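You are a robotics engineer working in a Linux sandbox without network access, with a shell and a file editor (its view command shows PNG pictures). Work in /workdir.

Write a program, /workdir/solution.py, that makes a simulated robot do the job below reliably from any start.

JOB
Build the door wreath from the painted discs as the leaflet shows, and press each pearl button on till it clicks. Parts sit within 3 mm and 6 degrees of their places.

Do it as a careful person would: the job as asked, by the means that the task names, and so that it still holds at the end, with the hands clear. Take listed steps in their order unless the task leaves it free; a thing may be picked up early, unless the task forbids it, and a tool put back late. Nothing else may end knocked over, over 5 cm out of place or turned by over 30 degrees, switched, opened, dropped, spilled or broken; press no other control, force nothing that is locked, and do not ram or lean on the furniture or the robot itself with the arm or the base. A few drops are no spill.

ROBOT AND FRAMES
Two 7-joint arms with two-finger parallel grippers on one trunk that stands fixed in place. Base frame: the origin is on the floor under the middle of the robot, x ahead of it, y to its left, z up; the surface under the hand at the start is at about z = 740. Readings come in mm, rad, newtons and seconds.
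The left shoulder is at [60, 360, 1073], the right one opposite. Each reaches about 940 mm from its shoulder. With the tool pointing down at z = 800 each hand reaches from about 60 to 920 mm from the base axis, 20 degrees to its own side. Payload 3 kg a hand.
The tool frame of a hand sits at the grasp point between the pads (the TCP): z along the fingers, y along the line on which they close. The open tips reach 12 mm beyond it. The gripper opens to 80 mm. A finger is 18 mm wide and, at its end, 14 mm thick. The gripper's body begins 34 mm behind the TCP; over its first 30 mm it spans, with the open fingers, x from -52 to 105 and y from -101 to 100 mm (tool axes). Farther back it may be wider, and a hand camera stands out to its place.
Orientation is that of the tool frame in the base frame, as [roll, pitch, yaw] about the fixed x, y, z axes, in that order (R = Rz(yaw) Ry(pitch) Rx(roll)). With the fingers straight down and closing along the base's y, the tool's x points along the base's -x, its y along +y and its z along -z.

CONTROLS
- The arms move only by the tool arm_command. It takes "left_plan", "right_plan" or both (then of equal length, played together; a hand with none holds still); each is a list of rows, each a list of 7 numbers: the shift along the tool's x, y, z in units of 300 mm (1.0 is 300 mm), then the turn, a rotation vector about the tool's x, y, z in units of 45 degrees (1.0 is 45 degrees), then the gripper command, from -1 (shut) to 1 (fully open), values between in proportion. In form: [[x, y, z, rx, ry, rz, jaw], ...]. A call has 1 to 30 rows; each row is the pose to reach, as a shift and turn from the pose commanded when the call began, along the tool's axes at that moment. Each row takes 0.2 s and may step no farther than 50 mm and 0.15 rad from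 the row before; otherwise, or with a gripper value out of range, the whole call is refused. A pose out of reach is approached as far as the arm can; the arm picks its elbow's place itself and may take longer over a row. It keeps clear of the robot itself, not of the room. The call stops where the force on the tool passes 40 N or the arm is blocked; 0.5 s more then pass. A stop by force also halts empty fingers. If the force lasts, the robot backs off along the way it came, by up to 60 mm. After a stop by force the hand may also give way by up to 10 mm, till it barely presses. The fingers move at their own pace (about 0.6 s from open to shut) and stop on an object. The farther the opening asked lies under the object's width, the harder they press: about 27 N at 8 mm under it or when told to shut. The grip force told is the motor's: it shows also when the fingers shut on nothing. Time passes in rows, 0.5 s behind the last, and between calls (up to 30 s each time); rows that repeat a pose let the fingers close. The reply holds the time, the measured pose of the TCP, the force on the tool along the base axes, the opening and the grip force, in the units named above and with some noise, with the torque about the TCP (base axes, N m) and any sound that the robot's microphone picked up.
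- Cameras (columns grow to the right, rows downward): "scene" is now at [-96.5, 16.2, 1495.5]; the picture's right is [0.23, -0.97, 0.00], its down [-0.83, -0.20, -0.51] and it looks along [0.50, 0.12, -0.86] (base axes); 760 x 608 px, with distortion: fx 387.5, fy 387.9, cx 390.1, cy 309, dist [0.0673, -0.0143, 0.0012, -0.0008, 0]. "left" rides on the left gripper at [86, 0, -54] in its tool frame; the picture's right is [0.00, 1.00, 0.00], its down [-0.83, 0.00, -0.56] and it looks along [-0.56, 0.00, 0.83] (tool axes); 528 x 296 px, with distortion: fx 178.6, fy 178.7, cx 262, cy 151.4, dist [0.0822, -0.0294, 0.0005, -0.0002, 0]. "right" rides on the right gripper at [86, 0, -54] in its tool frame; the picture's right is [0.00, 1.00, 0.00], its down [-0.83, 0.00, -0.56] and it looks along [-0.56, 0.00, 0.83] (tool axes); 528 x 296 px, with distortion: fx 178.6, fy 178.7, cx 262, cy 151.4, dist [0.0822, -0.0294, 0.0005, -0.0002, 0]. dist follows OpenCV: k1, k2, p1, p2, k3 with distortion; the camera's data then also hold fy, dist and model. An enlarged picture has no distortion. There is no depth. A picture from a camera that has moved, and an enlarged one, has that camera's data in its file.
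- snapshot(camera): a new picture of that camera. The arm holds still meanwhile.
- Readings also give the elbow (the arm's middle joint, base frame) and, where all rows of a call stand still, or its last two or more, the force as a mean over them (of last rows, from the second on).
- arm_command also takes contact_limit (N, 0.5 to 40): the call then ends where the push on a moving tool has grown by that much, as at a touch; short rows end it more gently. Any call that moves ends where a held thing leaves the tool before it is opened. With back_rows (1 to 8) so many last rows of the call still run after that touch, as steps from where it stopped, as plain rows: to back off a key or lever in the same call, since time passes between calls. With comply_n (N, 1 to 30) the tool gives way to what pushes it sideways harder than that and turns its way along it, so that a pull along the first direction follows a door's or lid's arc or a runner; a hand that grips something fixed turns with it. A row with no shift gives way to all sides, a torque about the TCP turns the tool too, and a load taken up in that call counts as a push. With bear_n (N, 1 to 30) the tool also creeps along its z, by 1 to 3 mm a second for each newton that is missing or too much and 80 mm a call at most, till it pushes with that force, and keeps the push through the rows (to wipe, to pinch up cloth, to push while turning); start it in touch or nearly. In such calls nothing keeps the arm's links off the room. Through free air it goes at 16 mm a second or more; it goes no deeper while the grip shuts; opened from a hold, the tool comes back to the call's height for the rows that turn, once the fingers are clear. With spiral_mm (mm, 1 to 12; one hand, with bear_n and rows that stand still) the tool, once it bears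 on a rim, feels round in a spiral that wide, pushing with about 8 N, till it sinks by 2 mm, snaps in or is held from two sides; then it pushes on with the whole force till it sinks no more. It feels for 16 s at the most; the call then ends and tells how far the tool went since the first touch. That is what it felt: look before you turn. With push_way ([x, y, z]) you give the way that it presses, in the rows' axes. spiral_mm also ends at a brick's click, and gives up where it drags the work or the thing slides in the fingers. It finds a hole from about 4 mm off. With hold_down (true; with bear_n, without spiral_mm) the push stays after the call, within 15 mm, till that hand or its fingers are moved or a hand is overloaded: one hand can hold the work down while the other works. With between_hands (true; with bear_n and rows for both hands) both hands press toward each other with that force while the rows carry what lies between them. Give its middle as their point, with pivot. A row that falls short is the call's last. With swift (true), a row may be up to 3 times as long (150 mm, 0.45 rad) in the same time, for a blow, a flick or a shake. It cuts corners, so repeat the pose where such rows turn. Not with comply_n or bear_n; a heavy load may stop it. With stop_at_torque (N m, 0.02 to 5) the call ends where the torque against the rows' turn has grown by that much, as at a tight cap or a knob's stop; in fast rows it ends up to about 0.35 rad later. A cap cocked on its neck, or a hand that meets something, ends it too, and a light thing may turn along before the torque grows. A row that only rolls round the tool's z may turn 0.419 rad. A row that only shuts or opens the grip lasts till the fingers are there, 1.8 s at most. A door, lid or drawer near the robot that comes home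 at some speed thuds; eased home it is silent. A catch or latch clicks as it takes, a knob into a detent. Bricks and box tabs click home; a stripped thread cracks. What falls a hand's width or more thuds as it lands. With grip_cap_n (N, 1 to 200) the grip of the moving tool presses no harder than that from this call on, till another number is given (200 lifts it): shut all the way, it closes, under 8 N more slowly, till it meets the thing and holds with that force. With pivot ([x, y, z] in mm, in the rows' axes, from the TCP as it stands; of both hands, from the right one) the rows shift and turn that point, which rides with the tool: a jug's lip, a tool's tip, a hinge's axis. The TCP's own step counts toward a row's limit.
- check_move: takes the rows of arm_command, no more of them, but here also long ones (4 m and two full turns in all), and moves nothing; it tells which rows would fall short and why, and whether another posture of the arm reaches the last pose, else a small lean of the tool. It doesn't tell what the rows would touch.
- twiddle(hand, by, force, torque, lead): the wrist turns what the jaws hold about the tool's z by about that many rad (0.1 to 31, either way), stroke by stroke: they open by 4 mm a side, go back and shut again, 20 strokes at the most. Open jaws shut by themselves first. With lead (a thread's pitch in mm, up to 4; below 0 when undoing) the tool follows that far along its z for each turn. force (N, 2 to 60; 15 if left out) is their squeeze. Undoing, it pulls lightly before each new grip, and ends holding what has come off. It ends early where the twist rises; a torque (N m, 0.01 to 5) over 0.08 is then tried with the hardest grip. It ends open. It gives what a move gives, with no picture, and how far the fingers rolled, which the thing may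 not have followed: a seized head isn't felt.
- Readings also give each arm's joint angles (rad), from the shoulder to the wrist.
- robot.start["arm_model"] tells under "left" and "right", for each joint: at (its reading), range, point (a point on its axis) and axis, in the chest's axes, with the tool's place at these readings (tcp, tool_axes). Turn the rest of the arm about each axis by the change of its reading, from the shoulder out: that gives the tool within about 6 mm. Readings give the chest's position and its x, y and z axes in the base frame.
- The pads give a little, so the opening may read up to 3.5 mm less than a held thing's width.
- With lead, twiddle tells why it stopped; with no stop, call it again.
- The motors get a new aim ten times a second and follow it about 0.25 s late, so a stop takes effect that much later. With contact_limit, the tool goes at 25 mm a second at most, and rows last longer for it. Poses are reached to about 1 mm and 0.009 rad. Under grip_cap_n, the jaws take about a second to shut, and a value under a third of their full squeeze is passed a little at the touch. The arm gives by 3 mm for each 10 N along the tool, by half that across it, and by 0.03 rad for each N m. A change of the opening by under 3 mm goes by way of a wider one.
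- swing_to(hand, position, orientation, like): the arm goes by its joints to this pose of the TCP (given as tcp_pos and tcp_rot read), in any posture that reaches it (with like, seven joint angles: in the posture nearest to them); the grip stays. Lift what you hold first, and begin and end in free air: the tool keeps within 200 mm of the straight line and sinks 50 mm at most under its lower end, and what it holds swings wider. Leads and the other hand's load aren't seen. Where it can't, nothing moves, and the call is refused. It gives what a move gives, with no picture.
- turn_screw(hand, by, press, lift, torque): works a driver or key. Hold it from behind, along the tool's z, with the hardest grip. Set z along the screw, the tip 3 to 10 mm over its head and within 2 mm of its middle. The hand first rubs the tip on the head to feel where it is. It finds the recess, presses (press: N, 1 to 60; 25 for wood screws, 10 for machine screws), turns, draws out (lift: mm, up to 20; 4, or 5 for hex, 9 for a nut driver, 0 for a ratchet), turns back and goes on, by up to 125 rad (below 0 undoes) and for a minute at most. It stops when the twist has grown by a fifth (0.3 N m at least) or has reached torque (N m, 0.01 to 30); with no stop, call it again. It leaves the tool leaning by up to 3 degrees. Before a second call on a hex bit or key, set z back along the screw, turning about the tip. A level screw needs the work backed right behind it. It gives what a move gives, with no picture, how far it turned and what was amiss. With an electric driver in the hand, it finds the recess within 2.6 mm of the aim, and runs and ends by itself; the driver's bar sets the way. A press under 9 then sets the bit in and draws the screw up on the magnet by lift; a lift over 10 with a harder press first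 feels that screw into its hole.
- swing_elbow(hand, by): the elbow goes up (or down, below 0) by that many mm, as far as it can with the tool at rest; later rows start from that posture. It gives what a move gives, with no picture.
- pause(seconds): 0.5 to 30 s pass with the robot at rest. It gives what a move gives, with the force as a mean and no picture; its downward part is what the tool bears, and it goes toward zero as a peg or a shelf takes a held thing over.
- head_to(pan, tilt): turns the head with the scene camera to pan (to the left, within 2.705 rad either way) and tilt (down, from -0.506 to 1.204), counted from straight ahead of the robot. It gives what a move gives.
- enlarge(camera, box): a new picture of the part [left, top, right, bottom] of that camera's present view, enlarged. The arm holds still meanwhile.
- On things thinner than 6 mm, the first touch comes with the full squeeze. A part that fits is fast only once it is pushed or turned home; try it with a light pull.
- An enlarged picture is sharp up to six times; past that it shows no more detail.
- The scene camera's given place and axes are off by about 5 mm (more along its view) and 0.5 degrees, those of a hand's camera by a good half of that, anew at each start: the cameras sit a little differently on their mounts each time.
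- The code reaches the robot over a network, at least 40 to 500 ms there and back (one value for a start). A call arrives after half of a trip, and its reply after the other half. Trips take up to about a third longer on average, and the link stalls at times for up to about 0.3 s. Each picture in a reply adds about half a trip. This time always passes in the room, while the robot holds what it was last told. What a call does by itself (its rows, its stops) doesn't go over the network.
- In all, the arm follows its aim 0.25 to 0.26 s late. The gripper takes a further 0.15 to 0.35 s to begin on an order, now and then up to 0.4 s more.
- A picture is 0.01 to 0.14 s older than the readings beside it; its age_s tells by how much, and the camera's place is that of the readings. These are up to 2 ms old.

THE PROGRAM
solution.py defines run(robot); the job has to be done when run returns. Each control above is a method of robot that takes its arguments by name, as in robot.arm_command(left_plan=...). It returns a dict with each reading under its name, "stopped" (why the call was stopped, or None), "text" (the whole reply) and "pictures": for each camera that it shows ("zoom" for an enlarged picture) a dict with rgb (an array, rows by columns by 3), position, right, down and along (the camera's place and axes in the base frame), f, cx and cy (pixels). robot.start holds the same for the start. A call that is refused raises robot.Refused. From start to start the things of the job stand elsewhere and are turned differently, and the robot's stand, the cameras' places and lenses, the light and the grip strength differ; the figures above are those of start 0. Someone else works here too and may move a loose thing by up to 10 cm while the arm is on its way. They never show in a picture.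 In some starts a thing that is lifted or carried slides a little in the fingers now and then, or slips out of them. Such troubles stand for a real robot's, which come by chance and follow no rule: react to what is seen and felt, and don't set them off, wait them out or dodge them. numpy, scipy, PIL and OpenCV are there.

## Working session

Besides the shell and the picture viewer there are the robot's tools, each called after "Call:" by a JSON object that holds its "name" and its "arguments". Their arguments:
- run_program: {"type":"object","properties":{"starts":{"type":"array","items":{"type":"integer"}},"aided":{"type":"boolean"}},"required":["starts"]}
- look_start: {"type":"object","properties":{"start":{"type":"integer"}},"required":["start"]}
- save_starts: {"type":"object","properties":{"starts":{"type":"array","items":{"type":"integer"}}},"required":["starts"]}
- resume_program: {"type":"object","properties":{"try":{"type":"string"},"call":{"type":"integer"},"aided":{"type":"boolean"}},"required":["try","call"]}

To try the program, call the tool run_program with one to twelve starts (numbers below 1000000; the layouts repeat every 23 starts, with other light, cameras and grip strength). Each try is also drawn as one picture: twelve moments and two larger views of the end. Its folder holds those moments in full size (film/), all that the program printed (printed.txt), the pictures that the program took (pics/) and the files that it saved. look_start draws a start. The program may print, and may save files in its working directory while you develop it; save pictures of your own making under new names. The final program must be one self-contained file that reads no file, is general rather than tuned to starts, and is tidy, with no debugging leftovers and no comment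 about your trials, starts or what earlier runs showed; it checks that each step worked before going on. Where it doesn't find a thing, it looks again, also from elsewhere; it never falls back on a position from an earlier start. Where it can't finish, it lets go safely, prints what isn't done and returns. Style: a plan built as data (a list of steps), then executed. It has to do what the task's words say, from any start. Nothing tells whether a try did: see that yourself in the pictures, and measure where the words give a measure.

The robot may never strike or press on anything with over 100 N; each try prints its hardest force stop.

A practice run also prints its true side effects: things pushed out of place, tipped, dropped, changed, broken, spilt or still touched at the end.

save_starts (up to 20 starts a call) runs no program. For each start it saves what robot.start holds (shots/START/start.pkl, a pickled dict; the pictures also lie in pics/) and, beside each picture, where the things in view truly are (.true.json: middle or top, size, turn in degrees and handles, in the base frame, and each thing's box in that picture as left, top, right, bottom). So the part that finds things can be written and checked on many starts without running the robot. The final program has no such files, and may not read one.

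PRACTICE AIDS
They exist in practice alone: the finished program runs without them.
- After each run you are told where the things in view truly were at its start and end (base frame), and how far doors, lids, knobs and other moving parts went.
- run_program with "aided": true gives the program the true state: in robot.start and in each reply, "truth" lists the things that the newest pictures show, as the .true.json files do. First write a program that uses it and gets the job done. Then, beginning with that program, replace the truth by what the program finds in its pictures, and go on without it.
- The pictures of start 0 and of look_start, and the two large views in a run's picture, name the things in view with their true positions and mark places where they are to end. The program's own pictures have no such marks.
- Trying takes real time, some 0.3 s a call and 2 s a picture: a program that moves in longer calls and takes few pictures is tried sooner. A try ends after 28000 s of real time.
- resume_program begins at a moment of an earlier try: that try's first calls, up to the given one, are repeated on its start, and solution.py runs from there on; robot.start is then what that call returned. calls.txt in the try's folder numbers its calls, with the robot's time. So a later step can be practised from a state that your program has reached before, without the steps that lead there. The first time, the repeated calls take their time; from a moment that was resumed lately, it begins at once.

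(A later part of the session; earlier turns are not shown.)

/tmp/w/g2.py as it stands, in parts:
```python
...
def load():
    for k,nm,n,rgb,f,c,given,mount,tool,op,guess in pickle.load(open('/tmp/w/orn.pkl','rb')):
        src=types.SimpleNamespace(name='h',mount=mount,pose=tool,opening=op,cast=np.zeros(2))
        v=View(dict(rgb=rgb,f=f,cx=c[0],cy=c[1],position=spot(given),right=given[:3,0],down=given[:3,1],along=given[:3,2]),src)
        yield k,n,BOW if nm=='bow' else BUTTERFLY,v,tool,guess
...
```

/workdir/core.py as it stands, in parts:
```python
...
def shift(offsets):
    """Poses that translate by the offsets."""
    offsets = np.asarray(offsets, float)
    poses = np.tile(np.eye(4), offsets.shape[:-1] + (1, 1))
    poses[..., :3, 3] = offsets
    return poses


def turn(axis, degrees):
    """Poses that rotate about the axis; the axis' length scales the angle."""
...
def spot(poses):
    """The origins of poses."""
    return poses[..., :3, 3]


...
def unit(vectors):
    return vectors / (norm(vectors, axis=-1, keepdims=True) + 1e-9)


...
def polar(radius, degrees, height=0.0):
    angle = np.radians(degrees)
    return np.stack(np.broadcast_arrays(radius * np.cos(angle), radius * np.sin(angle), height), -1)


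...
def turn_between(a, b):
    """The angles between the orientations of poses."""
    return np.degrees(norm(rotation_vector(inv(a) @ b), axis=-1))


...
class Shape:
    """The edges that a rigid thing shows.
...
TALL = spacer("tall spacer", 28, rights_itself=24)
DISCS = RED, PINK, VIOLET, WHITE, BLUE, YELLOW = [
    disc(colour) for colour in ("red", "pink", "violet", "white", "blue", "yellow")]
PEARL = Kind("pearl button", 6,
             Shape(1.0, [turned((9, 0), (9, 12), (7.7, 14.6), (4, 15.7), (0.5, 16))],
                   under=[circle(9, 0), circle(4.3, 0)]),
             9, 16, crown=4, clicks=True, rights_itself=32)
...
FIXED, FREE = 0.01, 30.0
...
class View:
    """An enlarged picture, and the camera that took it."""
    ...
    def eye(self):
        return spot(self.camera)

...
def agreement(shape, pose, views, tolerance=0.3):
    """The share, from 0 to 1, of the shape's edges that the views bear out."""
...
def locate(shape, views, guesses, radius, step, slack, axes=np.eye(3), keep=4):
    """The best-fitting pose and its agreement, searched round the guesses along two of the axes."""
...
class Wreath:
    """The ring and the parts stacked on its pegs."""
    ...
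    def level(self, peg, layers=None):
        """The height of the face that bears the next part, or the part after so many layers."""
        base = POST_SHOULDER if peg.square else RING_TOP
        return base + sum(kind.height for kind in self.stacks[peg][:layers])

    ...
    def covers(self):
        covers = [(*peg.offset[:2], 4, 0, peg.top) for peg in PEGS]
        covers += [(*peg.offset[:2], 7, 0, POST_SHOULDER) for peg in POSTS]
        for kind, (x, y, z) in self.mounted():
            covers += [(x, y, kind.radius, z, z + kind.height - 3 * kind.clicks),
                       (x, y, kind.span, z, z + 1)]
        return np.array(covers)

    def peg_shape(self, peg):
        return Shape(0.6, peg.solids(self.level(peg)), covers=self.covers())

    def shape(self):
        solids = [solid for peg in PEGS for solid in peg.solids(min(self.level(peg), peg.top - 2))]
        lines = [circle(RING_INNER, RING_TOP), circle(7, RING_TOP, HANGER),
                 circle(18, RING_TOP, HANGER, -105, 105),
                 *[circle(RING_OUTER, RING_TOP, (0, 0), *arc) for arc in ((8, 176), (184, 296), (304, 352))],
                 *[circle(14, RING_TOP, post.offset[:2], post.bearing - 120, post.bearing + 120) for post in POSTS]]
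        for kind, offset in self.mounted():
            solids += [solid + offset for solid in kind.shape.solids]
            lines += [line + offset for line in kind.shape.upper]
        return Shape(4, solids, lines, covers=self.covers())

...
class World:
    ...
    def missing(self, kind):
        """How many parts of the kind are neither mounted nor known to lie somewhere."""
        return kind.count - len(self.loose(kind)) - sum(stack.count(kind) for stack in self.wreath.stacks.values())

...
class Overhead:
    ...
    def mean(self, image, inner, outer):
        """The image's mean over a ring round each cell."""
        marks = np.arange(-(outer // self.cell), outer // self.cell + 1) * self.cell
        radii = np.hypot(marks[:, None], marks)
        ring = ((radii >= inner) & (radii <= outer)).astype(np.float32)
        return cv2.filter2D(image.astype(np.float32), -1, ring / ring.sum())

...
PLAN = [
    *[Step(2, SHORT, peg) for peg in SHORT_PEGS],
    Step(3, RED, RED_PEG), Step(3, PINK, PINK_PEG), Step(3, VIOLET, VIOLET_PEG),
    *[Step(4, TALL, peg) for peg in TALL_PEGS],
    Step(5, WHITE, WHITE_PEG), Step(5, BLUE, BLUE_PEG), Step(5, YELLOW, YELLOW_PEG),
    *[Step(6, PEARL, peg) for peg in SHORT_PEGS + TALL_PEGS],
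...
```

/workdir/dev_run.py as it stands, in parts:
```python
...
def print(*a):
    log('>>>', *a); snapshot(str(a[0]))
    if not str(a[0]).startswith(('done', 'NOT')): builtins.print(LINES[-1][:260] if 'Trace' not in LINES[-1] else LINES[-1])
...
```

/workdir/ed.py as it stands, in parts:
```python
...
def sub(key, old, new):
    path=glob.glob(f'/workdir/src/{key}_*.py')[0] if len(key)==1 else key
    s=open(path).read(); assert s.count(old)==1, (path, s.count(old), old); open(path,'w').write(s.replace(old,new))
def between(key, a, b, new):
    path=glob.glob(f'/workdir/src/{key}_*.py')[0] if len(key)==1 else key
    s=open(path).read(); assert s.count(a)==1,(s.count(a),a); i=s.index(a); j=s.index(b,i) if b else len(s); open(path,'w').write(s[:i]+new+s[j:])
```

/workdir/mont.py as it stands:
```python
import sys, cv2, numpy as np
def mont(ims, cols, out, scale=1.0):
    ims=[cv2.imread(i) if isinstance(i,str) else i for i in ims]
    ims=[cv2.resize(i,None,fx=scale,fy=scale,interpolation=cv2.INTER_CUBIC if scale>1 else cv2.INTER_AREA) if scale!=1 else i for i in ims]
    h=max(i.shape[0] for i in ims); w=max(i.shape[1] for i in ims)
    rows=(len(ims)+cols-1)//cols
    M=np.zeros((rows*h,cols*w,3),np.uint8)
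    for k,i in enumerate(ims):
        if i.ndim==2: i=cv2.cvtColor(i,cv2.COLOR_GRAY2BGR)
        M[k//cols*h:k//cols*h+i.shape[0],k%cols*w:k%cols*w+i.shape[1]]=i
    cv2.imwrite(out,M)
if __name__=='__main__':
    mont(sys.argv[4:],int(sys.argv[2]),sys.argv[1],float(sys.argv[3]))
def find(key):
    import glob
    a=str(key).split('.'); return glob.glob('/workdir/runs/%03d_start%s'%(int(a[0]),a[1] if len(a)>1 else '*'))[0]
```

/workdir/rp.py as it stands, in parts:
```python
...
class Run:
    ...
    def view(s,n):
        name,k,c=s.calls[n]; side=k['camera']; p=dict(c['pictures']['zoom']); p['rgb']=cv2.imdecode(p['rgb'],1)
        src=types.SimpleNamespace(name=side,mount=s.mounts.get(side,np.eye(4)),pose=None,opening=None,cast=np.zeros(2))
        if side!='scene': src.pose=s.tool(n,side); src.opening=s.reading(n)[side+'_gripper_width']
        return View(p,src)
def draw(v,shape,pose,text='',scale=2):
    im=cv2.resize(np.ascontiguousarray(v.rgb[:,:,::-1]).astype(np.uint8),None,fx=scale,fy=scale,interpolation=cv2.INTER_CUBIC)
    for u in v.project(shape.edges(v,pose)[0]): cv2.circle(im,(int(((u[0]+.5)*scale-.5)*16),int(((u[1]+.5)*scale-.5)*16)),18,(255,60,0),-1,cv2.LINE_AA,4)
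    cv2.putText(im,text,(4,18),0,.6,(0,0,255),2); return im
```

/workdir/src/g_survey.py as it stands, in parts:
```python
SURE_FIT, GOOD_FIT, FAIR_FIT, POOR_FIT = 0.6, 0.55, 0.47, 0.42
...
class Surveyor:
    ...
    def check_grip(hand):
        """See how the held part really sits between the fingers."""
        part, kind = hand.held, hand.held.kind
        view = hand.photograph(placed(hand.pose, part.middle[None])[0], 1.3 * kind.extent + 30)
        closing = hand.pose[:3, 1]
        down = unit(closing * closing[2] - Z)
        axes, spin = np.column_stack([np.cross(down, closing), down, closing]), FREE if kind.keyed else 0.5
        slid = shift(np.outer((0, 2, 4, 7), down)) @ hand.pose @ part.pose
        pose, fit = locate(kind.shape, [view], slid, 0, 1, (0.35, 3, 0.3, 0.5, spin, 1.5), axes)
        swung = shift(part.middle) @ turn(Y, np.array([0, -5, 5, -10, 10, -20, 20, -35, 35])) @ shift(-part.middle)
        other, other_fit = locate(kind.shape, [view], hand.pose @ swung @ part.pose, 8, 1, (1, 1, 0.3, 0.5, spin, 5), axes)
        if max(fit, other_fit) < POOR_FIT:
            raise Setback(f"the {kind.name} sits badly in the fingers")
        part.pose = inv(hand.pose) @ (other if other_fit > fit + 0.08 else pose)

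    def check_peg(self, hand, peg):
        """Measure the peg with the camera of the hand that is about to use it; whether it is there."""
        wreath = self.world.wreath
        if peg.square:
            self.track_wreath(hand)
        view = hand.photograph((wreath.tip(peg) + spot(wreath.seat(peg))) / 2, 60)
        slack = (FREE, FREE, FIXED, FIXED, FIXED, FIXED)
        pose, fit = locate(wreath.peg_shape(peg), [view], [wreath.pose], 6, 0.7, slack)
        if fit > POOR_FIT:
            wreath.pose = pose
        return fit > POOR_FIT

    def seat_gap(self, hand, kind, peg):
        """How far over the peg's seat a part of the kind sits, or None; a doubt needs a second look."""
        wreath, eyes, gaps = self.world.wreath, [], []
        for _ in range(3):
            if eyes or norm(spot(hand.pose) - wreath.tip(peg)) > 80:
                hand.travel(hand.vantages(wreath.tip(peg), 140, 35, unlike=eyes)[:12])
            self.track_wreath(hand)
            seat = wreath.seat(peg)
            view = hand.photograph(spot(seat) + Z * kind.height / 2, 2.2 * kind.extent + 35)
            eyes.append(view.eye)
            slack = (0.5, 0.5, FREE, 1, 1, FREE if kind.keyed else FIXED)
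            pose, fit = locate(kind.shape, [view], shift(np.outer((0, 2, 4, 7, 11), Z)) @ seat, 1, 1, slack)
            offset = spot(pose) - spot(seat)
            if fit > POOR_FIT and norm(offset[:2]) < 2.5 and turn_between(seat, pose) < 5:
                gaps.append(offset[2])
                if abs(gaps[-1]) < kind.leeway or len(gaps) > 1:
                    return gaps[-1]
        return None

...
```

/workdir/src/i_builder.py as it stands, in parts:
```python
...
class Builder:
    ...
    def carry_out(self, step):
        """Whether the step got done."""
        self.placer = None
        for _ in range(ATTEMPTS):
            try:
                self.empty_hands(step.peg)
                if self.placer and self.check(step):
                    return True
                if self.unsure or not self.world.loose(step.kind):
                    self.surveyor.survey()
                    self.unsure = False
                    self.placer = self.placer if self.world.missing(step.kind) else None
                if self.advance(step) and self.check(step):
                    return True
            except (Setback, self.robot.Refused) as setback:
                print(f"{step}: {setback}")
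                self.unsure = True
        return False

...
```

```bash
cd /workdir; cat > /tmp/w/s1.py <<'E'
import sys; sys.path.insert(0,'/workdir')
from rp import *
import glob
out=[]
for d in sorted(glob.glob('/workdir/runs/01[56]_start*')):
    k='%d.%s'%(int(d.split('/')[-1][:3]),d.split('start')[1])
    try: R=Run(k)
    except Exception as e: print(k,'skip'); continue
    done=[int(m[1]) for m in re.finditer(r'\[(\d+) \d+s\] >>> done',R.log)]
    for f in R.fits:
        if f[0] in('seat_gap','check_peg'):
            n=f[2][0]; i=sum(x<n for x in done)
            if i>=20: continue
            v=R.view(n); out.append((k,f[0],i,n,cv2.imencode('.png',v.rgb.astype(np.uint8))[1],v.focal,v.centre,v.given,v.source.mount,v.tool,v.opening,f[3],f[4],f[5]))
pickle.dump(out,open('/tmp/w/seat.pkl','wb')); print(len(out))
E
python3 /tmp/w/s1.py
cat > /tmp/w/s2.py <<'E'
import sys; sys.path.insert(0,'/workdir')
from rp import *
import collections
D=collections.defaultdict(list); ims=[]
for k,who,i,n,png,f,c,given,mount,tool,op,guess,pose,fit in pickle.load(open('/tmp/w/seat.pkl','rb')):
    step=PLAN[i]; kind,peg=step.kind,step.peg
    src=types.SimpleNamespace(name='h',mount=mount,pose=tool,opening=op,cast=np.zeros(2))
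    v=View(dict(rgb=cv2.imdecode(png,1),f=f,cx=c[0],cy=c[1],position=spot(given),right=given[:3,0],down=given[:3,1],along=given[:3,2]),src)
    w=Wreath(np.eye(4))
    for s in PLAN[:i]: w.stacks[s.peg].append(s.kind)
    off=spot(w.seat(peg))
    seat=guess if who=='seat_gap' else pose@shift(off)
    slack = (0.5, 0.5, FREE, 1, 1, FREE if kind.keyed else FIXED)
    cov=w.covers()-[*off[:2],0,off[2],off[2]]
    if kind.clicks or kind.keyed: cov=cov[norm(cov[:,:2],axis=1)>1]
    sh=Shape(kind.shape.spacing,kind.shape.solids,kind.shape.upper,kind.shape.under,np.vstack([kind.shape.covers,cov]))
    r=[]
    for shape,st in ((kind.shape,1),(sh,1),(sh,1.5)):
        p,ft=locate(shape,[v],shift(np.outer((0, 2, 4, 7, 11), Z)) @ seat,1,st,slack); o=spot(p)-spot(seat)
        ok=norm(o[:2])<2.5 and turn_between(seat,p)<5
        r+= [ft*ok,o[2]]
    D[who,kind.name if kind not in DISCS else 'disc'].append(r)
    if who=='seat_gap' and kind is TALL and r[0]<0.5: ims.append(draw(v,sh,p,'%s %d %.2f %.2f'%(k,n,r[0],r[2]),1))
for key in sorted(D):
    a=np.array(D[key]); print(key,len(a))
    for j in range(3):
        s=np.sort(a[:,2*j]); print('    ',s[:5] if key[0]=='seat_gap' else s[::-1][:5],'med %.2f'%np.median(s), 'gap',np.percentile(a[:,2*j+1],[0,50,100]) if key[0]=='seat_gap' else '')
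ims=ims[:8]; ims+= [ims[0]*0]*(-len(ims)%4)
cv2.imwrite('/workdir/v/a.png',np.vstack([np.hstack(ims[i:i+4]) for i in range(0,len(ims),4)]))
E
python3 /tmp/w/s2.py
```

```text
15.12 skip
723
('check_peg', 'bow') 19
     [0.22 0.22 0.22 0.22 0.22] med 0.20 gap 
     [0.22 0.22 0.22 0.22 0.22] med 0.20 gap 
     [0.27 0.27 0.26 0.26 0.25] med 0.23 gap 
('check_peg', 'butterfly') 20
     [0.22 0.21 0.21 0.2  0.2 ] med 0.17 gap 
     [0.22 0.21 0.21 0.2  0.2 ] med 0.17 gap 
     [0.27 0.26 0.26 0.22 0.22] med 0.21 gap 
('check_peg', 'disc') 109
     [0.37 0.36 0.36 0.35 0.35] med 0.27 gap 
     [0.36 0.36 0.36 0.36 0.35] med 0.27 gap 
     [0.38 0.37 0.36 0.35 0.35] med 0.26 gap 
('check_peg', 'pearl button') 107
     [0.35 0.34 0.34 0.33 0.33] med 0.26 gap 
     [0.35 0.34 0.34 0.33 0.33] med 0.26 gap 
     [0.38 0.37 0.37 0.36 0.36] med 0.30 gap 
('check_peg', 'short spacer') 57
     [0.21 0.21 0.21 0.21 0.2 ] med 0.16 gap 
     [0.19 0.19 0.19 0.18 0.17] med 0.14 gap 
     [0.23 0.23 0.22 0.22 0.21] med 0.17 gap 
('check_peg', 'tall spacer') 55
     [0.22 0.2  0.19 0.19 0.19] med 0.15 gap 
     [0.21 0.2  0.18 0.18 0.17] med 0.13 gap 
     [0.2  0.2  0.2  0.2  0.19] med 0.16 gap 
('seat_gap', 'bow') 17
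     [0.45 0.45 0.48 0.51 0.53] med 0.56 gap [-0.26  0.39  1.19]
     [0.45 0.45 0.48 0.51 0.53] med 0.56 gap [-0.26  0.39  1.19]
     [0.48 0.48 0.52 0.55 0.59] med 0.61 gap [-0.5   0.1   0.62]
('seat_gap', 'butterfly') 17
     [0.53 0.54 0.55 0.57 0.57] med 0.59 gap [-0.53  0.48  1.46]
     [0.53 0.54 0.55 0.57 0.57] med 0.59 gap [-0.53  0.48  1.46]
     [0.58 0.58 0.6  0.62 0.63] med 0.65 gap [-1.31 -0.07  1.15]
('seat_gap', 'disc') 108
     [0.   0.59 0.66 0.66 0.66] med 0.75 gap [-0.06  0.45  0.98]
     [0.   0.6  0.67 0.67 0.67] med 0.76 gap [-0.06  0.45  0.98]
     [0.6  0.67 0.67 0.67 0.68] med 0.76 gap [-0.04  0.46  1.02]
('seat_gap', 'pearl button') 102
     [0.61 0.65 0.66 0.7  0.71] med 0.84 gap [-0.56  0.58  1.74]
     [0.61 0.65 0.66 0.7  0.71] med 0.84 gap [-0.56  0.58  1.74]
     [0.62 0.69 0.7  0.73 0.73] med 0.86 gap [0.02 0.93 2.15]
('seat_gap', 'short spacer') 57
     [0.48 0.53 0.53 0.53 0.54] med 0.59 gap [0.76 1.83 2.71]
     [0.55 0.6  0.6  0.61 0.61] med 0.67 gap [0.77 1.83 2.61]
     [0.59 0.62 0.62 0.64 0.64] med 0.69 gap [-0.02  1.2   2.32]
('seat_gap', 'tall spacer') 55
     [0.44 0.47 0.49 0.49 0.49] med 0.56 gap [0.04 1.75 3.38]
     [0.49 0.52 0.53 0.54 0.55] med 0.63 gap [0.04 1.8  2.82]
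     [0.54 0.55 0.56 0.57 0.58] med 0.65 gap [-0.54  1.29  2.6 ]
```

```bash
cd /workdir; cat > /tmp/w/s3.py <<'E'
import sys; sys.path.insert(0,'/workdir')
from rp import *
import collections
D=collections.defaultdict(list); ims=[]
for k,who,i,n,png,f,c,given,mount,tool,op,guess,pose,fit in pickle.load(open('/tmp/w/seat.pkl','rb')):
    if who!='check_peg': continue
    step=PLAN[i]; kind,peg=step.kind,step.peg
    D[kind.name if kind not in DISCS else 'disc'].append(fit)
    if fit<0.545:
        src=types.SimpleNamespace(name='h',mount=mount,pose=tool,opening=op,cast=np.zeros(2))
        v=View(dict(rgb=cv2.imdecode(png,1),f=f,cx=c[0],cy=c[1],position=spot(given),right=given[:3,0],down=given[:3,1],along=given[:3,2]),src)
        w=Wreath(np.eye(4))
        for s in PLAN[:i]: w.stacks[s.peg].append(s.kind)
        ims.append(draw(v,w.peg_shape(peg),pose,'%s %d %.2f'%(k,n,fit),1)[:,100:428])
for k in D: print(k,np.sort(D[k])[:8],np.median(D[k]))
ims=ims[:12]; ims+= [ims[0]*0]*(-len(ims)%4)
cv2.imwrite('/workdir/v/a.png',np.vstack([np.hstack(ims[i:i+4]) for i in range(0,len(ims),4)]))
E
python3 /tmp/w/s3.py
```

```text
short spacer [0.6  0.66 0.71 0.71 0.72 0.72 0.73 0.74] 0.7773875666626886
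disc [0.64 0.67 0.68 0.69 0.7  0.71 0.72 0.72] 0.8016164488626891
tall spacer [0.63 0.69 0.7  0.74 0.75 0.76 0.77 0.77] 0.8204348361485527
pearl button [0.47 0.48 0.51 0.51 0.51 0.52 0.52 0.52] 0.6107616710015692
butterfly [0.73 0.74 0.76 0.77 0.77 0.78 0.78 0.78] 0.7832061768217874
bow [0.69 0.71 0.71 0.73 0.74 0.74 0.75 0.77] 0.7704200025881095
```

View /workdir/v/a.png

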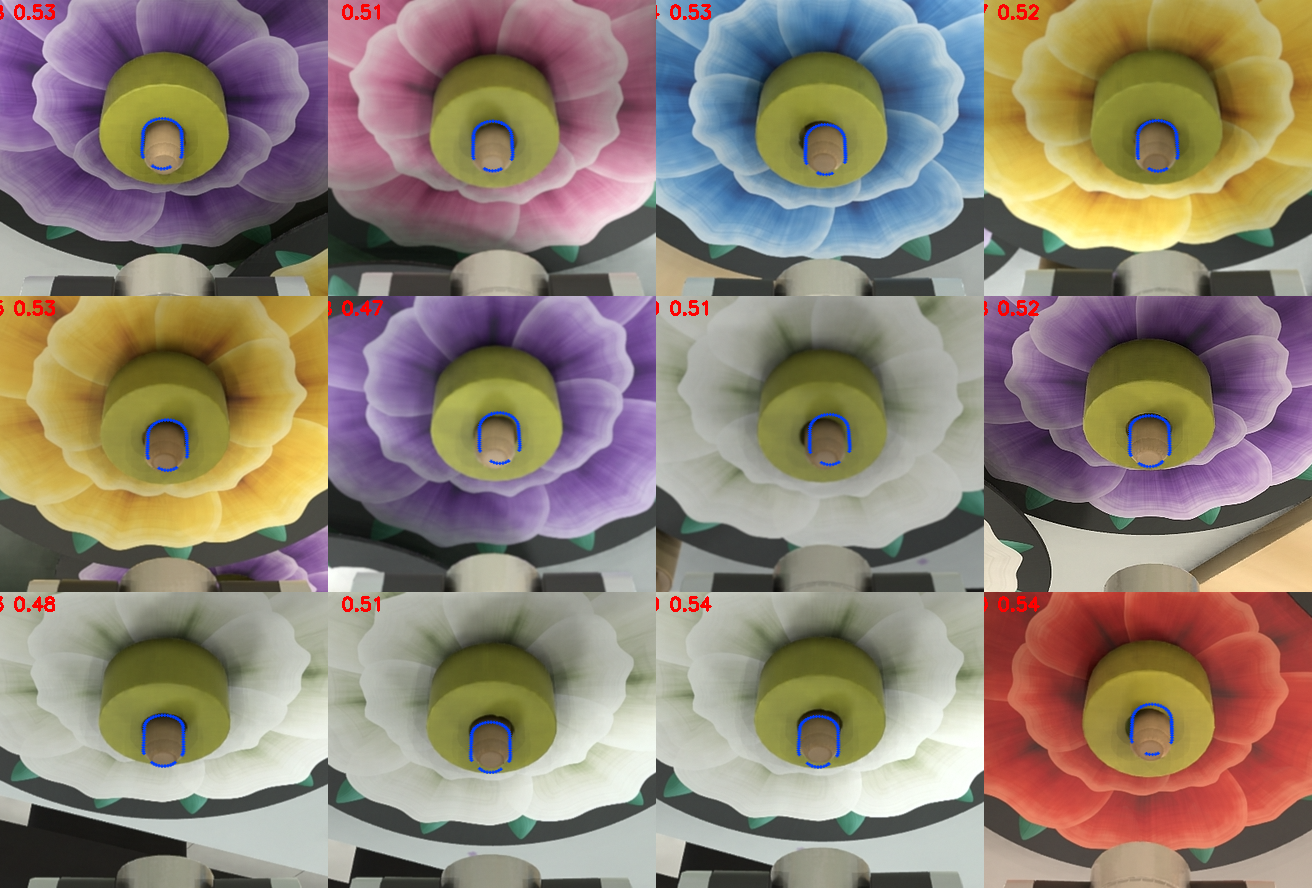

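```bash
cd /workdir; cat > /tmp/w/s4.py <<'E'
import sys; sys.path.insert(0,'/workdir')
from rp import *
import collections
D=collections.defaultdict(list); rng=np.random.default_rng(0)
for k,who,i,n,png,f,c,given,mount,tool,op,guess,pose,fit in pickle.load(open('/tmp/w/seat.pkl','rb')):
    if who!='check_peg': continue
    step=PLAN[i]; kind,peg=step.kind,step.peg
    src=types.SimpleNamespace(name='h',mount=mount,pose=tool,opening=op,cast=np.zeros(2))
    v=View(dict(rgb=cv2.imdecode(png,1),f=f,cx=c[0],cy=c[1],position=spot(given),right=given[:3,0],down=given[:3,1],along=given[:3,2]),src)
    w=Wreath(np.eye(4))
    for s in PLAN[:i]: w.stacks[s.peg].append(s.kind)
    sh=w.shape(); slack = (FREE, FREE, FIXED, FIXED, FIXED, FIXED)
    p2,f2=locate(w.peg_shape(peg),[v],[shift(polar(rng.uniform(11,30),rng.uniform(0,360)))@pose],6,0.7,slack)
    D[kind.name if kind not in DISCS else 'disc'].append((fit,agreement(sh,pose,[v],0.7),f2,agreement(sh,p2,[v],0.7),norm(spot(p2)-spot(pose))))
for k in D:
    a=np.array(D[k]); b=a[a[:,4]>2]; print(k,'\n  true peg',np.sort(a[:,0])[:4],'whole',np.sort(a[:,1])[:4],np.median(a[:,1]),'\n  false peg',np.sort(b[:,2])[::-1][:6],'whole',np.sort(b[:,3])[::-1][:4])
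    print('  mean: true',np.sort(a[:,:2].mean(1))[:4],'false',np.sort(b[:,2:4].mean(1))[::-1][:4])
E
python3 /tmp/w/s4.py; grep -h -c slide_on runs/01[56]_start*/log.txt | tr '\n' ' '
```

```text
short spacer 
  true peg [0.6  0.66 0.71 0.71] whole [0.42 0.45 0.45 0.46] 0.6170493437018839 
  false peg [0.61 0.53 0.42 0.41 0.4  0.4 ] whole [0.5  0.49 0.34 0.34]
  mean: true [0.52 0.62 0.62 0.62] false [0.55 0.51 0.37 0.37]
disc 
  true peg [0.64 0.67 0.68 0.69] whole [0.3  0.37 0.38 0.4 ] 0.5565023770093291 
  false peg [0.66 0.57 0.54 0.48 0.48 0.47] whole [0.33 0.29 0.28 0.27]
  mean: true [0.55 0.57 0.58 0.59] false [0.45 0.42 0.41 0.4 ]
tall spacer 
  true peg [0.63 0.69 0.7  0.74] whole [0.4  0.41 0.42 0.45] 0.5894603792442678 
  false peg [0.43 0.42 0.4  0.4  0.39 0.38] whole [0.3  0.3  0.29 0.28]
  mean: true [0.55 0.6  0.6  0.61] false [0.35 0.35 0.34 0.34]
pearl button 
  true peg [0.47 0.48 0.51 0.51] whole [0.39 0.39 0.41 0.41] 0.5666366494236026 
  false peg [0.45 0.43 0.43 0.43 0.41 0.4 ] whole [0.37 0.37 0.36 0.35]
  mean: true [0.45 0.46 0.48 0.49] false [0.4  0.39 0.38 0.37]
butterfly 
  true peg [0.73 0.74 0.76 0.77] whole [0.42 0.48 0.48 0.51] 0.5901941159206983 
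  false peg [0.33 0.31 0.29 0.29 0.29 0.29] whole [0.35 0.34 0.32 0.32]
  mean: true [0.61 0.61 0.64 0.65] false [0.33 0.32 0.31 0.31]
bow 
  true peg [0.69 0.71 0.71 0.73] whole [0.39 0.48 0.49 0.55] 0.606056942050459 
  false peg [0.3  0.28 0.28 0.27 0.27 0.24] whole [0.32 0.32 0.31 0.3 ]
  mean: true [0.59 0.62 0.62 0.62] false [0.29 0.28 0.27 0.27]
22 20 20 21 20 20 12 20 20 21 22 22 20 23 20 20 20 20 
```

```bash
cd /workdir; cat > /tmp/w/s5.py <<'E'
import sys; sys.path.insert(0,'/workdir')
from rp import *
import collections
D=collections.defaultdict(list); rng=np.random.default_rng(0)
def stack_shape(w,peg):
    solids=peg.solids(w.level(peg))
    if w.stacks[peg]:
        kind=w.stacks[peg][-1]; solids=solids+[kind.shape.solids[0]+peg.offset+Z*(w.level(peg)-kind.height)]
    return Shape(0.9,solids,covers=w.covers())
for k,who,i,n,png,f,c,given,mount,tool,op,guess,pose,fit in pickle.load(open('/tmp/w/seat.pkl','rb')):
    if who!='check_peg': continue
    step=PLAN[i]; kind,peg=step.kind,step.peg
    src=types.SimpleNamespace(name='h',mount=mount,pose=tool,opening=op,cast=np.zeros(2))
    v=View(dict(rgb=cv2.imdecode(png,1),f=f,cx=c[0],cy=c[1],position=spot(given),right=given[:3,0],down=given[:3,1],along=given[:3,2]),src)
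    w=Wreath(np.eye(4))
    for s in PLAN[:i]: w.stacks[s.peg].append(s.kind)
    sh=stack_shape(w,peg); slack = (FREE, FREE, FIXED, FIXED, FIXED, FIXED)
    p1,f1=locate(sh,[v],[guess],6,1.5,slack)
    p3,f3=locate(w.peg_shape(peg),[v],[p1],1.4,0.7,slack)
    p2,f2=locate(sh,[v],[shift(polar(rng.uniform(11,30),rng.uniform(0,360)))@pose],6,1.5,slack)
    D[kind.name if kind not in DISCS else 'disc'].append((fit,f1,f2,norm(spot(p2)-spot(pose)),norm(spot(p1)-spot(pose)),norm(spot(p3)-spot(pose)),f3-fit))
for k in D:
    a=np.array(D[k]); b=a[a[:,3]>2]; print(k,'\n  true',np.sort(a[:,1])[:6],np.median(a[:,1]),'\n  false',np.sort(b[:,2])[::-1][:6])
    print('  stage1 off',np.percentile(a[:,4],[50,90,100]),'final off',np.percentile(a[:,5],[50,90,100]),'dfit',np.percentile(a[:,6],[0,50,100]))
E
python3 /tmp/w/s5.py
```

```text
short spacer 
  true [0.64 0.72 0.74 0.75 0.75 0.76] 0.8148182229430992 
  false [0.71 0.7  0.7  0.66 0.49 0.45]
  stage1 off [0.58 0.74 1.1 ] final off [0.57 0.7  1.04] dfit [-0. -0.  0.]
disc 
  true [0.37 0.61 0.64 0.64 0.65 0.65] 0.7448285071259899 
  false [0.44 0.4  0.39 0.37 0.36 0.35]
  stage1 off [0.7  1.14 1.72] final off [0.61 1.02 1.25] dfit [-0.   -0.    0.01]
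tall spacer 
  true [0.7  0.74 0.76 0.78 0.79 0.79] 0.8497469740800347 
  false [0.76 0.76 0.49 0.46 0.44 0.44]
  stage1 off [0.65 1.07 1.29] final off [0.66 1.06 1.28] dfit [-0. -0.  0.]
pearl button 
  true [0.55 0.57 0.6  0.61 0.61 0.62] 0.7278655800927043 
  false [0.42 0.4  0.4  0.39 0.39 0.38]
  stage1 off [0.84 1.49 1.88] final off [0.63 1.06 2.18] dfit [-0.12 -0.    0.01]
butterfly 
  true [0.81 0.82 0.82 0.83 0.83 0.83] 0.8452609351249325 
  false [0.44 0.42 0.42 0.38 0.38 0.36]
  stage1 off [0.77 1.03 1.07] final off [0.77 1.05 1.08] dfit [-0.  0.  0.]
bow 
  true [0.79 0.8  0.8  0.81 0.81 0.82] 0.8347485039033538 
  false [0.52 0.39 0.38 0.36 0.35 0.35]
  stage1 off [0.6  0.81 1.09] final off [0.61 0.8  1.08] dfit [-0. -0.  0.]
```

```bash
cd /workdir; cat > /tmp/w/s6.py <<'E'
import sys; sys.path.insert(0,'/workdir')
from rp import *
import collections
D=collections.defaultdict(list); rng=np.random.default_rng(0); ims=[]
def stack_shape(w,peg):
    solids=peg.solids(w.level(peg))
    if w.stacks[peg]:
        kind=w.stacks[peg][-1]; solids=solids+[kind.shape.solids[0]+peg.offset+Z*(w.level(peg)-kind.height)]
    return Shape(0.9,solids,covers=w.covers())
for k,who,i,n,png,f,c,given,mount,tool,op,guess,pose,fit in pickle.load(open('/tmp/w/seat.pkl','rb')):
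    if who!='check_peg': continue
    step=PLAN[i]; kind,peg=step.kind,step.peg
    if kind is not PEARL and kind not in DISCS: continue
    src=types.SimpleNamespace(name='h',mount=mount,pose=tool,opening=op,cast=np.zeros(2))
    v=View(dict(rgb=cv2.imdecode(png,1),f=f,cx=c[0],cy=c[1],position=spot(given),right=given[:3,0],down=given[:3,1],along=given[:3,2]),src)
    w=Wreath(np.eye(4))
    for s in PLAN[:i]: w.stacks[s.peg].append(s.kind)
    sh=stack_shape(w,peg); slack = (FREE, FREE, FIXED, FIXED, FIXED, FIXED)
    p0,f0=locate(w.peg_shape(peg),[v],[guess],6,0.7,slack)
    p1,f1=locate(sh,[v],[p0],0,1.5,slack)
    p2,f2=locate(w.peg_shape(peg),[v],[shift(polar(rng.uniform(11,30),rng.uniform(0,360)))@pose],6,0.7,slack)
    p3,f3=locate(sh,[v],[p2],0,1.5,slack)
    D[kind.name if kind not in DISCS else 'disc'].append((f0,f1,f2,f3,norm(spot(p2)-spot(p0)),norm(spot(p1)-spot(p0))))
    if norm(spot(p1)-spot(p0))>1.05 or f1<0.5: ims.append(draw(v,w.peg_shape(peg),p0,'',1)[:,150:378]); ims.append(draw(v,sh,p1,'%s %.2f %.2f'%(k,f0,f1),1)[:,:378])
for k in D:
    a=np.array(D[k]); b=a[a[:,4]>2]; print(k,'\n  true',np.sort(a[:,1])[:6],np.median(a[:,1]),'\n  false',np.sort(b[:,3])[::-1][:6], 'apart',np.percentile(a[:,5],[50,90,100]))
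ims=[np.hstack(ims[i:i+2]) for i in range(0,len(ims),2)][:12]; ims+= [ims[0]*0]*(-len(ims)%3)
cv2.imwrite('/workdir/v/a.png',np.vstack([np.hstack(ims[i:i+3]) for i in range(0,len(ims),3)]))
E
python3 /tmp/w/s6.py
```

```text
disc 
  true [0.36 0.61 0.64 0.64 0.65 0.65] 0.7448264236131101 
  false [0.8  0.38 0.36 0.35 0.35 0.35] apart [0.24 0.46 1.16]
pearl button 
  true [0.55 0.57 0.6  0.61 0.61 0.62] 0.7278514511007287 
  false [0.74 0.72 0.42 0.36 0.36 0.35] apart [0.81 0.91 1.04]
```

View /workdir/v/a.png

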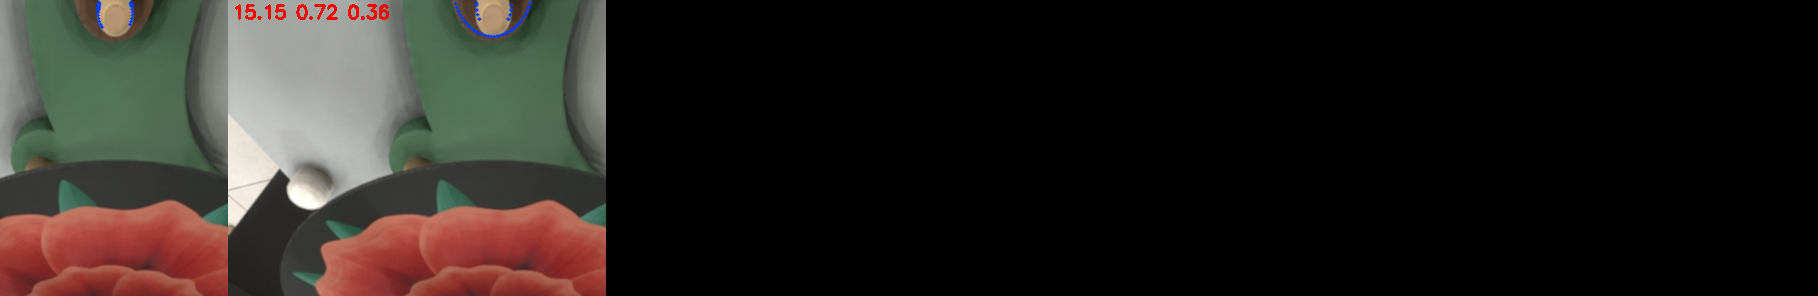

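```bash
cd /workdir; cp -r src old/src_run16; cat ed.py; python3 - <<'E'
from ed import *
sub('d','''    def shape(self):
        solids = [solid for peg''','''    def seated_shape(self, kind, peg):
        """The shape of the peg's next part, less what the wreath hides of it."""
        x, y, z = peg.offset + Z * self.level(peg)
        covers = np.vstack([kind.shape.covers, self.covers() - [x, y, 0, z, z]])
        return Shape(kind.shape.spacing, kind.shape.solids, kind.shape.upper, covers=covers)

    def shape(self):
        solids = [solid for peg''')
between('g','''        closing = hand.pose[:3, 1]
''','''        if max(fit, other_fit) < POOR_FIT:''','''        closing = hand.pose[:3, 1]
        down = unit(closing * closing[2] - Z)
        axes = np.column_stack([np.cross(down, closing), down, closing])
        step, spin = (1.7, FREE) if kind.keyed else (1, 0.5)
        slid = shift(np.outer((0, 2, 4, 7), down)) @ hand.pose @ part.pose
        pose, fit = locate(kind.shape, [view], slid, 0, step, (0.35, 3, 0.3, 0.5, spin, 1.5), axes)
        swings = turn(Y, np.array([0, -5, 5, -10, 10, -20, 20, -35, 35]))
        swung = hand.pose @ shift(part.middle) @ swings @ shift(-part.middle) @ part.pose
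        other, other_fit = locate(kind.shape, [view], swung, 8, step, (1, 1, 0.3, 0.5, spin, 5), axes)
''')
sub('g','''[wreath.pose], 6, 0.7, slack)
''','''[wreath.pose], 6, 0.7, slack)
        if fit < POOR_FIT and wreath.stacks[peg]:  # the part round the peg tells its place nearly as well
            offset = shift(peg.offset + Z * wreath.level(peg, -1))
            pose, fit = locate(wreath.stacks[peg][-1].shape, [view], [wreath.pose @ offset], 6, 1.5, slack)
            pose = pose @ inv(offset)
''')
sub('g','''            pose, fit = locate(kind.shape, [view], shift(np.outer((0, 2, 4, 7, 11), Z)) @ seat, 1, 1, slack)
''','''            guesses = shift(np.outer((0, 2, 4, 7, 11), Z)) @ seat
            pose, fit = locate(wreath.seated_shape(kind, peg), [view], guesses, 0, 1.5, slack)
''')
sub('i','''                    self.placer = self.placer if self.world.missing(step.kind) else None
''','''                    if self.placer and self.world.missing(step.kind):
                        continue  # it may be on the peg after all
                    self.placer = None
''')
E
sed -n '/def check_grip/,/def track_wreath/p' src/g_survey.py; grep -n "1.5\|leeway" src/i_builder.py
```

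```text
import glob
def sub(key, old, new):
    path=glob.glob(f'/workdir/src/{key}_*.py')[0] if len(key)==1 else key
    s=open(path).read(); assert s.count(old)==1, (path, s.count(old), old); open(path,'w').write(s.replace(old,new))
def between(key, a, b, new):
    path=glob.glob(f'/workdir/src/{key}_*.py')[0] if len(key)==1 else key
    s=open(path).read(); assert s.count(a)==1,(s.count(a),a); i=s.index(a); j=s.index(b,i) if b else len(s); open(path,'w').write(s[:i]+new+s[j:])
    def check_grip(hand):
        """See how the held part really sits between the fingers."""
        part, kind = hand.held, hand.held.kind
        view = hand.photograph(placed(hand.pose, part.middle[None])[0], 1.3 * kind.extent + 30)
        closing = hand.pose[:3, 1]
        down = unit(closing * closing[2] - Z)
        axes = np.column_stack([np.cross(down, closing), down, closing])
        step, spin = (1.7, FREE) if kind.keyed else (1, 0.5)
        slid = shift(np.outer((0, 2, 4, 7), down)) @ hand.pose @ part.pose
        pose, fit = locate(kind.shape, [view], slid, 0, step, (0.35, 3, 0.3, 0.5, spin, 1.5), axes)
        swings = turn(Y, np.array([0, -5, 5, -10, 10, -20, 20, -35, 35]))
        swung = hand.pose @ shift(part.middle) @ swings @ shift(-part.middle) @ part.pose
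        other, other_fit = locate(kind.shape, [view], swung, 8, step, (1, 1, 0.3, 0.5, spin, 5), axes)
        if max(fit, other_fit) < POOR_FIT:
            raise Setback(f"the {kind.name} sits badly in the fingers")
        part.pose = inv(hand.pose) @ (other if other_fit > fit + 0.08 else pose)

    def check_peg(self, hand, peg):
        """Measure the peg with the camera of the hand that is about to use it; whether it is there."""
        wreath = self.world.wreath
        if peg.square:
            self.track_wreath(hand)
        view = hand.photograph((wreath.tip(peg) + spot(wreath.seat(peg))) / 2, 60)
        slack = (FREE, FREE, FIXED, FIXED, FIXED, FIXED)
        pose, fit = locate(wreath.peg_shape(peg), [view], [wreath.pose], 6, 0.7, slack)
        if fit < POOR_FIT and wreath.stacks[peg]:  # the part round the peg tells its place nearly as well
            offset = shift(peg.offset + Z * wreath.level(peg, -1))
            pose, fit = locate(wreath.stacks[peg][-1].shape, [view], [wreath.pose @ offset], 6, 1.5, slack)
            pose = pose @ inv(offset)
        if fit > POOR_FIT:
            wreath.pose = pose
        return fit > POOR_FIT

    def seat_gap(self, hand, kind, peg):
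        """How far over the peg's seat a part of the kind sits, or None; a doubt needs a second look."""
        wreath, eyes, gaps = self.world.wreath, [], []
        for _ in range(3):
            if eyes or norm(spot(hand.pose) - wreath.tip(peg)) > 80:
                hand.travel(hand.vantages(wreath.tip(peg), 140, 35, unlike=eyes)[:12])
            self.track_wreath(hand)
            seat = wreath.seat(peg)
            view = hand.photograph(spot(seat) + Z * kind.height / 2, 2.2 * kind.extent + 35)
            eyes.append(view.eye)
            slack = (0.5, 0.5, FREE, 1, 1, FREE if kind.keyed else FIXED)
            guesses = shift(np.outer((0, 2, 4, 7, 11), Z)) @ seat
            pose, fit = locate(wreath.seated_shape(kind, peg), [view], guesses, 0, 1.5, slack)
            offset = spot(pose) - spot(seat)
            if fit > POOR_FIT and norm(offset[:2]) < 2.5 and turn_between(seat, pose) < 5:
                gaps.append(offset[2])
                if abs(gaps[-1]) < kind.leeway or len(gaps) > 1:
                    return gaps[-1]
        return None

    def track_wreath(self, hand):
107:            looks_home = abs(gap) < kind.leeway
108:            if (looks_home and not silent) if felt is None else (looks_home or felt < 1.5):
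```

```bash
cd /workdir; for f in runs/01[3456]_start*/log.txt; do echo -n "$(echo $f | cut -d/ -f2) "; grep " fixture " $f | sed 's/.*fit //' | head -13 | tr '\n' ' '; echo -n " | min later "; grep " fixture " $f | sed 's/.*fit //' | tail -n +14 | sort -n | head -1 | tr '\n' ' '; echo; done; grep " fixture " runs/016_start24/log.txt | head -9; awk 'length>120{print FILENAME": "FNR": "length}' src/*.py; python3 -m pyflakes core.py
```

```text
013_start10 0.77 0.72 0.64 0.62 0.57 0.75 0.63 0.60 0.65 0.74 0.63 0.60 0.65  | min later 0.60 
013_start11 0.88 0.89 0.58 0.75 0.71 0.88 0.59 0.65 0.64  | min later 
013_start23 0.82  | min later 
013_start28 0.88 0.90 0.46 0.64 0.69 0.90 0.52 0.73 0.71 0.90 0.51 0.75 0.71  | min later 
013_start4 0.87 0.88 0.62 0.65 0.73 0.90 0.62 0.74 0.68 0.89 0.61 0.73 0.68  | min later 0.61 
013_start7 0.77 0.75 0.50 0.59 0.64 0.75 0.57 0.56 0.64 0.75 0.57 0.65 0.64  | min later 0.56 
013_start8 0.87 0.80 0.66 0.85 0.55 0.80 0.64 0.77 0.63 0.82 0.62 0.77 0.71  | min later 0.62 
013_start9 0.70 0.74 0.49 0.65 0.70 0.75 0.48 0.63 0.60 0.74 0.48 0.63 0.60  | min later 0.47 
014_start2 0.87 0.80 0.67 0.66 0.74 0.79 0.65 0.65 0.69 0.79 0.64 0.76 0.70  | min later 0.64 
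014_start23 0.83 0.79 0.69 0.63 0.84 0.79 0.67 0.65 0.68 0.79 0.67 0.64 0.68  | min later 0.66 
014_start3 0.80 0.88 0.59 0.68 0.72 0.88 0.57 0.72 0.64 0.88 0.57 0.72 0.64  | min later 0.57 
014_start4 0.87 0.88 0.64 0.65 0.72 0.89 0.63 0.74 0.75 0.89 0.63 0.71 0.74  | min later 
014_start5 0.90 0.91 0.67 0.65 0.83 0.90 0.63 0.73 0.72 0.90 0.63 0.74 0.75  | min later 0.62 
014_start7 0.78 0.75 0.56 0.57 0.62 0.75 0.56 0.57 0.66 0.75 0.56 0.63 0.68  | min later 0.56 
015_start13 0.88 0.89 0.56 0.75 0.72 0.88 0.52 0.74 0.62  | min later 
015_start14 0.87 0.89 0.53 0.62 0.79 0.89 0.51 0.68 0.64 0.89 0.50 0.64 0.67  | min later 0.50 
015_start15 0.87 0.88 0.54 0.72 0.78 0.88 0.51 0.71 0.73 0.88 0.51 0.75 0.76  | min later 
015_start16 0.82 0.83 0.54 0.79 0.60 0.87 0.50 0.69 0.58 0.88 0.50 0.68 0.64  | min later 
015_start17 0.84 0.84 0.57 0.83 0.77 0.86 0.53 0.65 0.65  | min later 
015_start18 0.86 0.77 0.59 0.73 0.65 0.79 0.55 0.70 0.65  | min later 
015_start19 0.76 0.72 0.60 0.45 0.72 0.73 0.57 0.57 0.64 0.73 0.56 0.60 0.64  | min later 0.57 
015_start20 0.77 0.70 0.55 0.68 0.56 0.78 0.55 0.80 0.66  | min later 
015_start21 0.78 0.74 0.58 0.59 0.67 0.75 0.55 0.55 0.69  | min later 
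015_start22 0.88 0.89 0.58 0.77 0.68 0.89 0.58 0.72 0.72 0.89 0.57 0.72 0.72  | min later 
016_start24 0.86 0.87 0.57 0.65 0.62 0.88 0.56 0.73 0.63  | min later 
016_start25 0.86 0.81 0.67 0.67 0.74 0.80 0.63 0.61 0.60  | min later 
016_start26 0.85 0.85 0.55 0.62 0.61 0.88 0.51 0.74 0.58  | min later 
016_start27 0.86 0.87 0.65 0.64 0.74 0.89 0.64 0.72 0.74 0.89 0.65 0.73 0.73  | min later 0.65 
016_start33 0.80 0.75 0.67 0.60 0.70 0.76 0.62 0.62 0.67  | min later 
016_start35 0.90 0.79 0.67 0.67 0.84 0.79 0.67 0.78 0.75 0.78 0.67 0.78 0.75  | min later 
016_start37 0.87 0.88 0.55 0.75 0.77 0.91 0.53 0.73 0.69  | min later 
016_start42 0.75 0.72 0.57 0.52 0.67 0.71 0.52 0.56 0.59  | min later 
[7 8s]    fixture  [569.3 126.7 740. ] yaw -0.2 fit 0.86
[13 15s]    fixture  [568.3 127.1 740. ] yaw -0.2 fit 0.87
[13 15s]    fixture  [763.  130.3 740. ] yaw 0.3 fit 0.57
[16 15s]    fixture  [577.8 445.5 740. ] yaw -0.1 fit 0.65
[16 15s]    fixture  [ 574.9 -194.2  740. ] yaw 0.4 fit 0.62
[57 73s]    fixture  [547.1 136.9 740. ] yaw -0.0 fit 0.88
[57 73s]    fixture  [741.7 140.6 740. ] yaw 0.5 fit 0.56
[60 73s]    fixture  [555.7 455.3 740. ] yaw 0.0 fit 0.73
[60 73s]    fixture  [ 555.1 -185.   740. ] yaw 0.7 fit 0.63
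src/g_survey.py: 228: 122
src/h_planning.py: 104: 124
src/h_planning.py: 193: 123
src/h_planning.py: 198: 121
python3.13: No module named pyflakes
```

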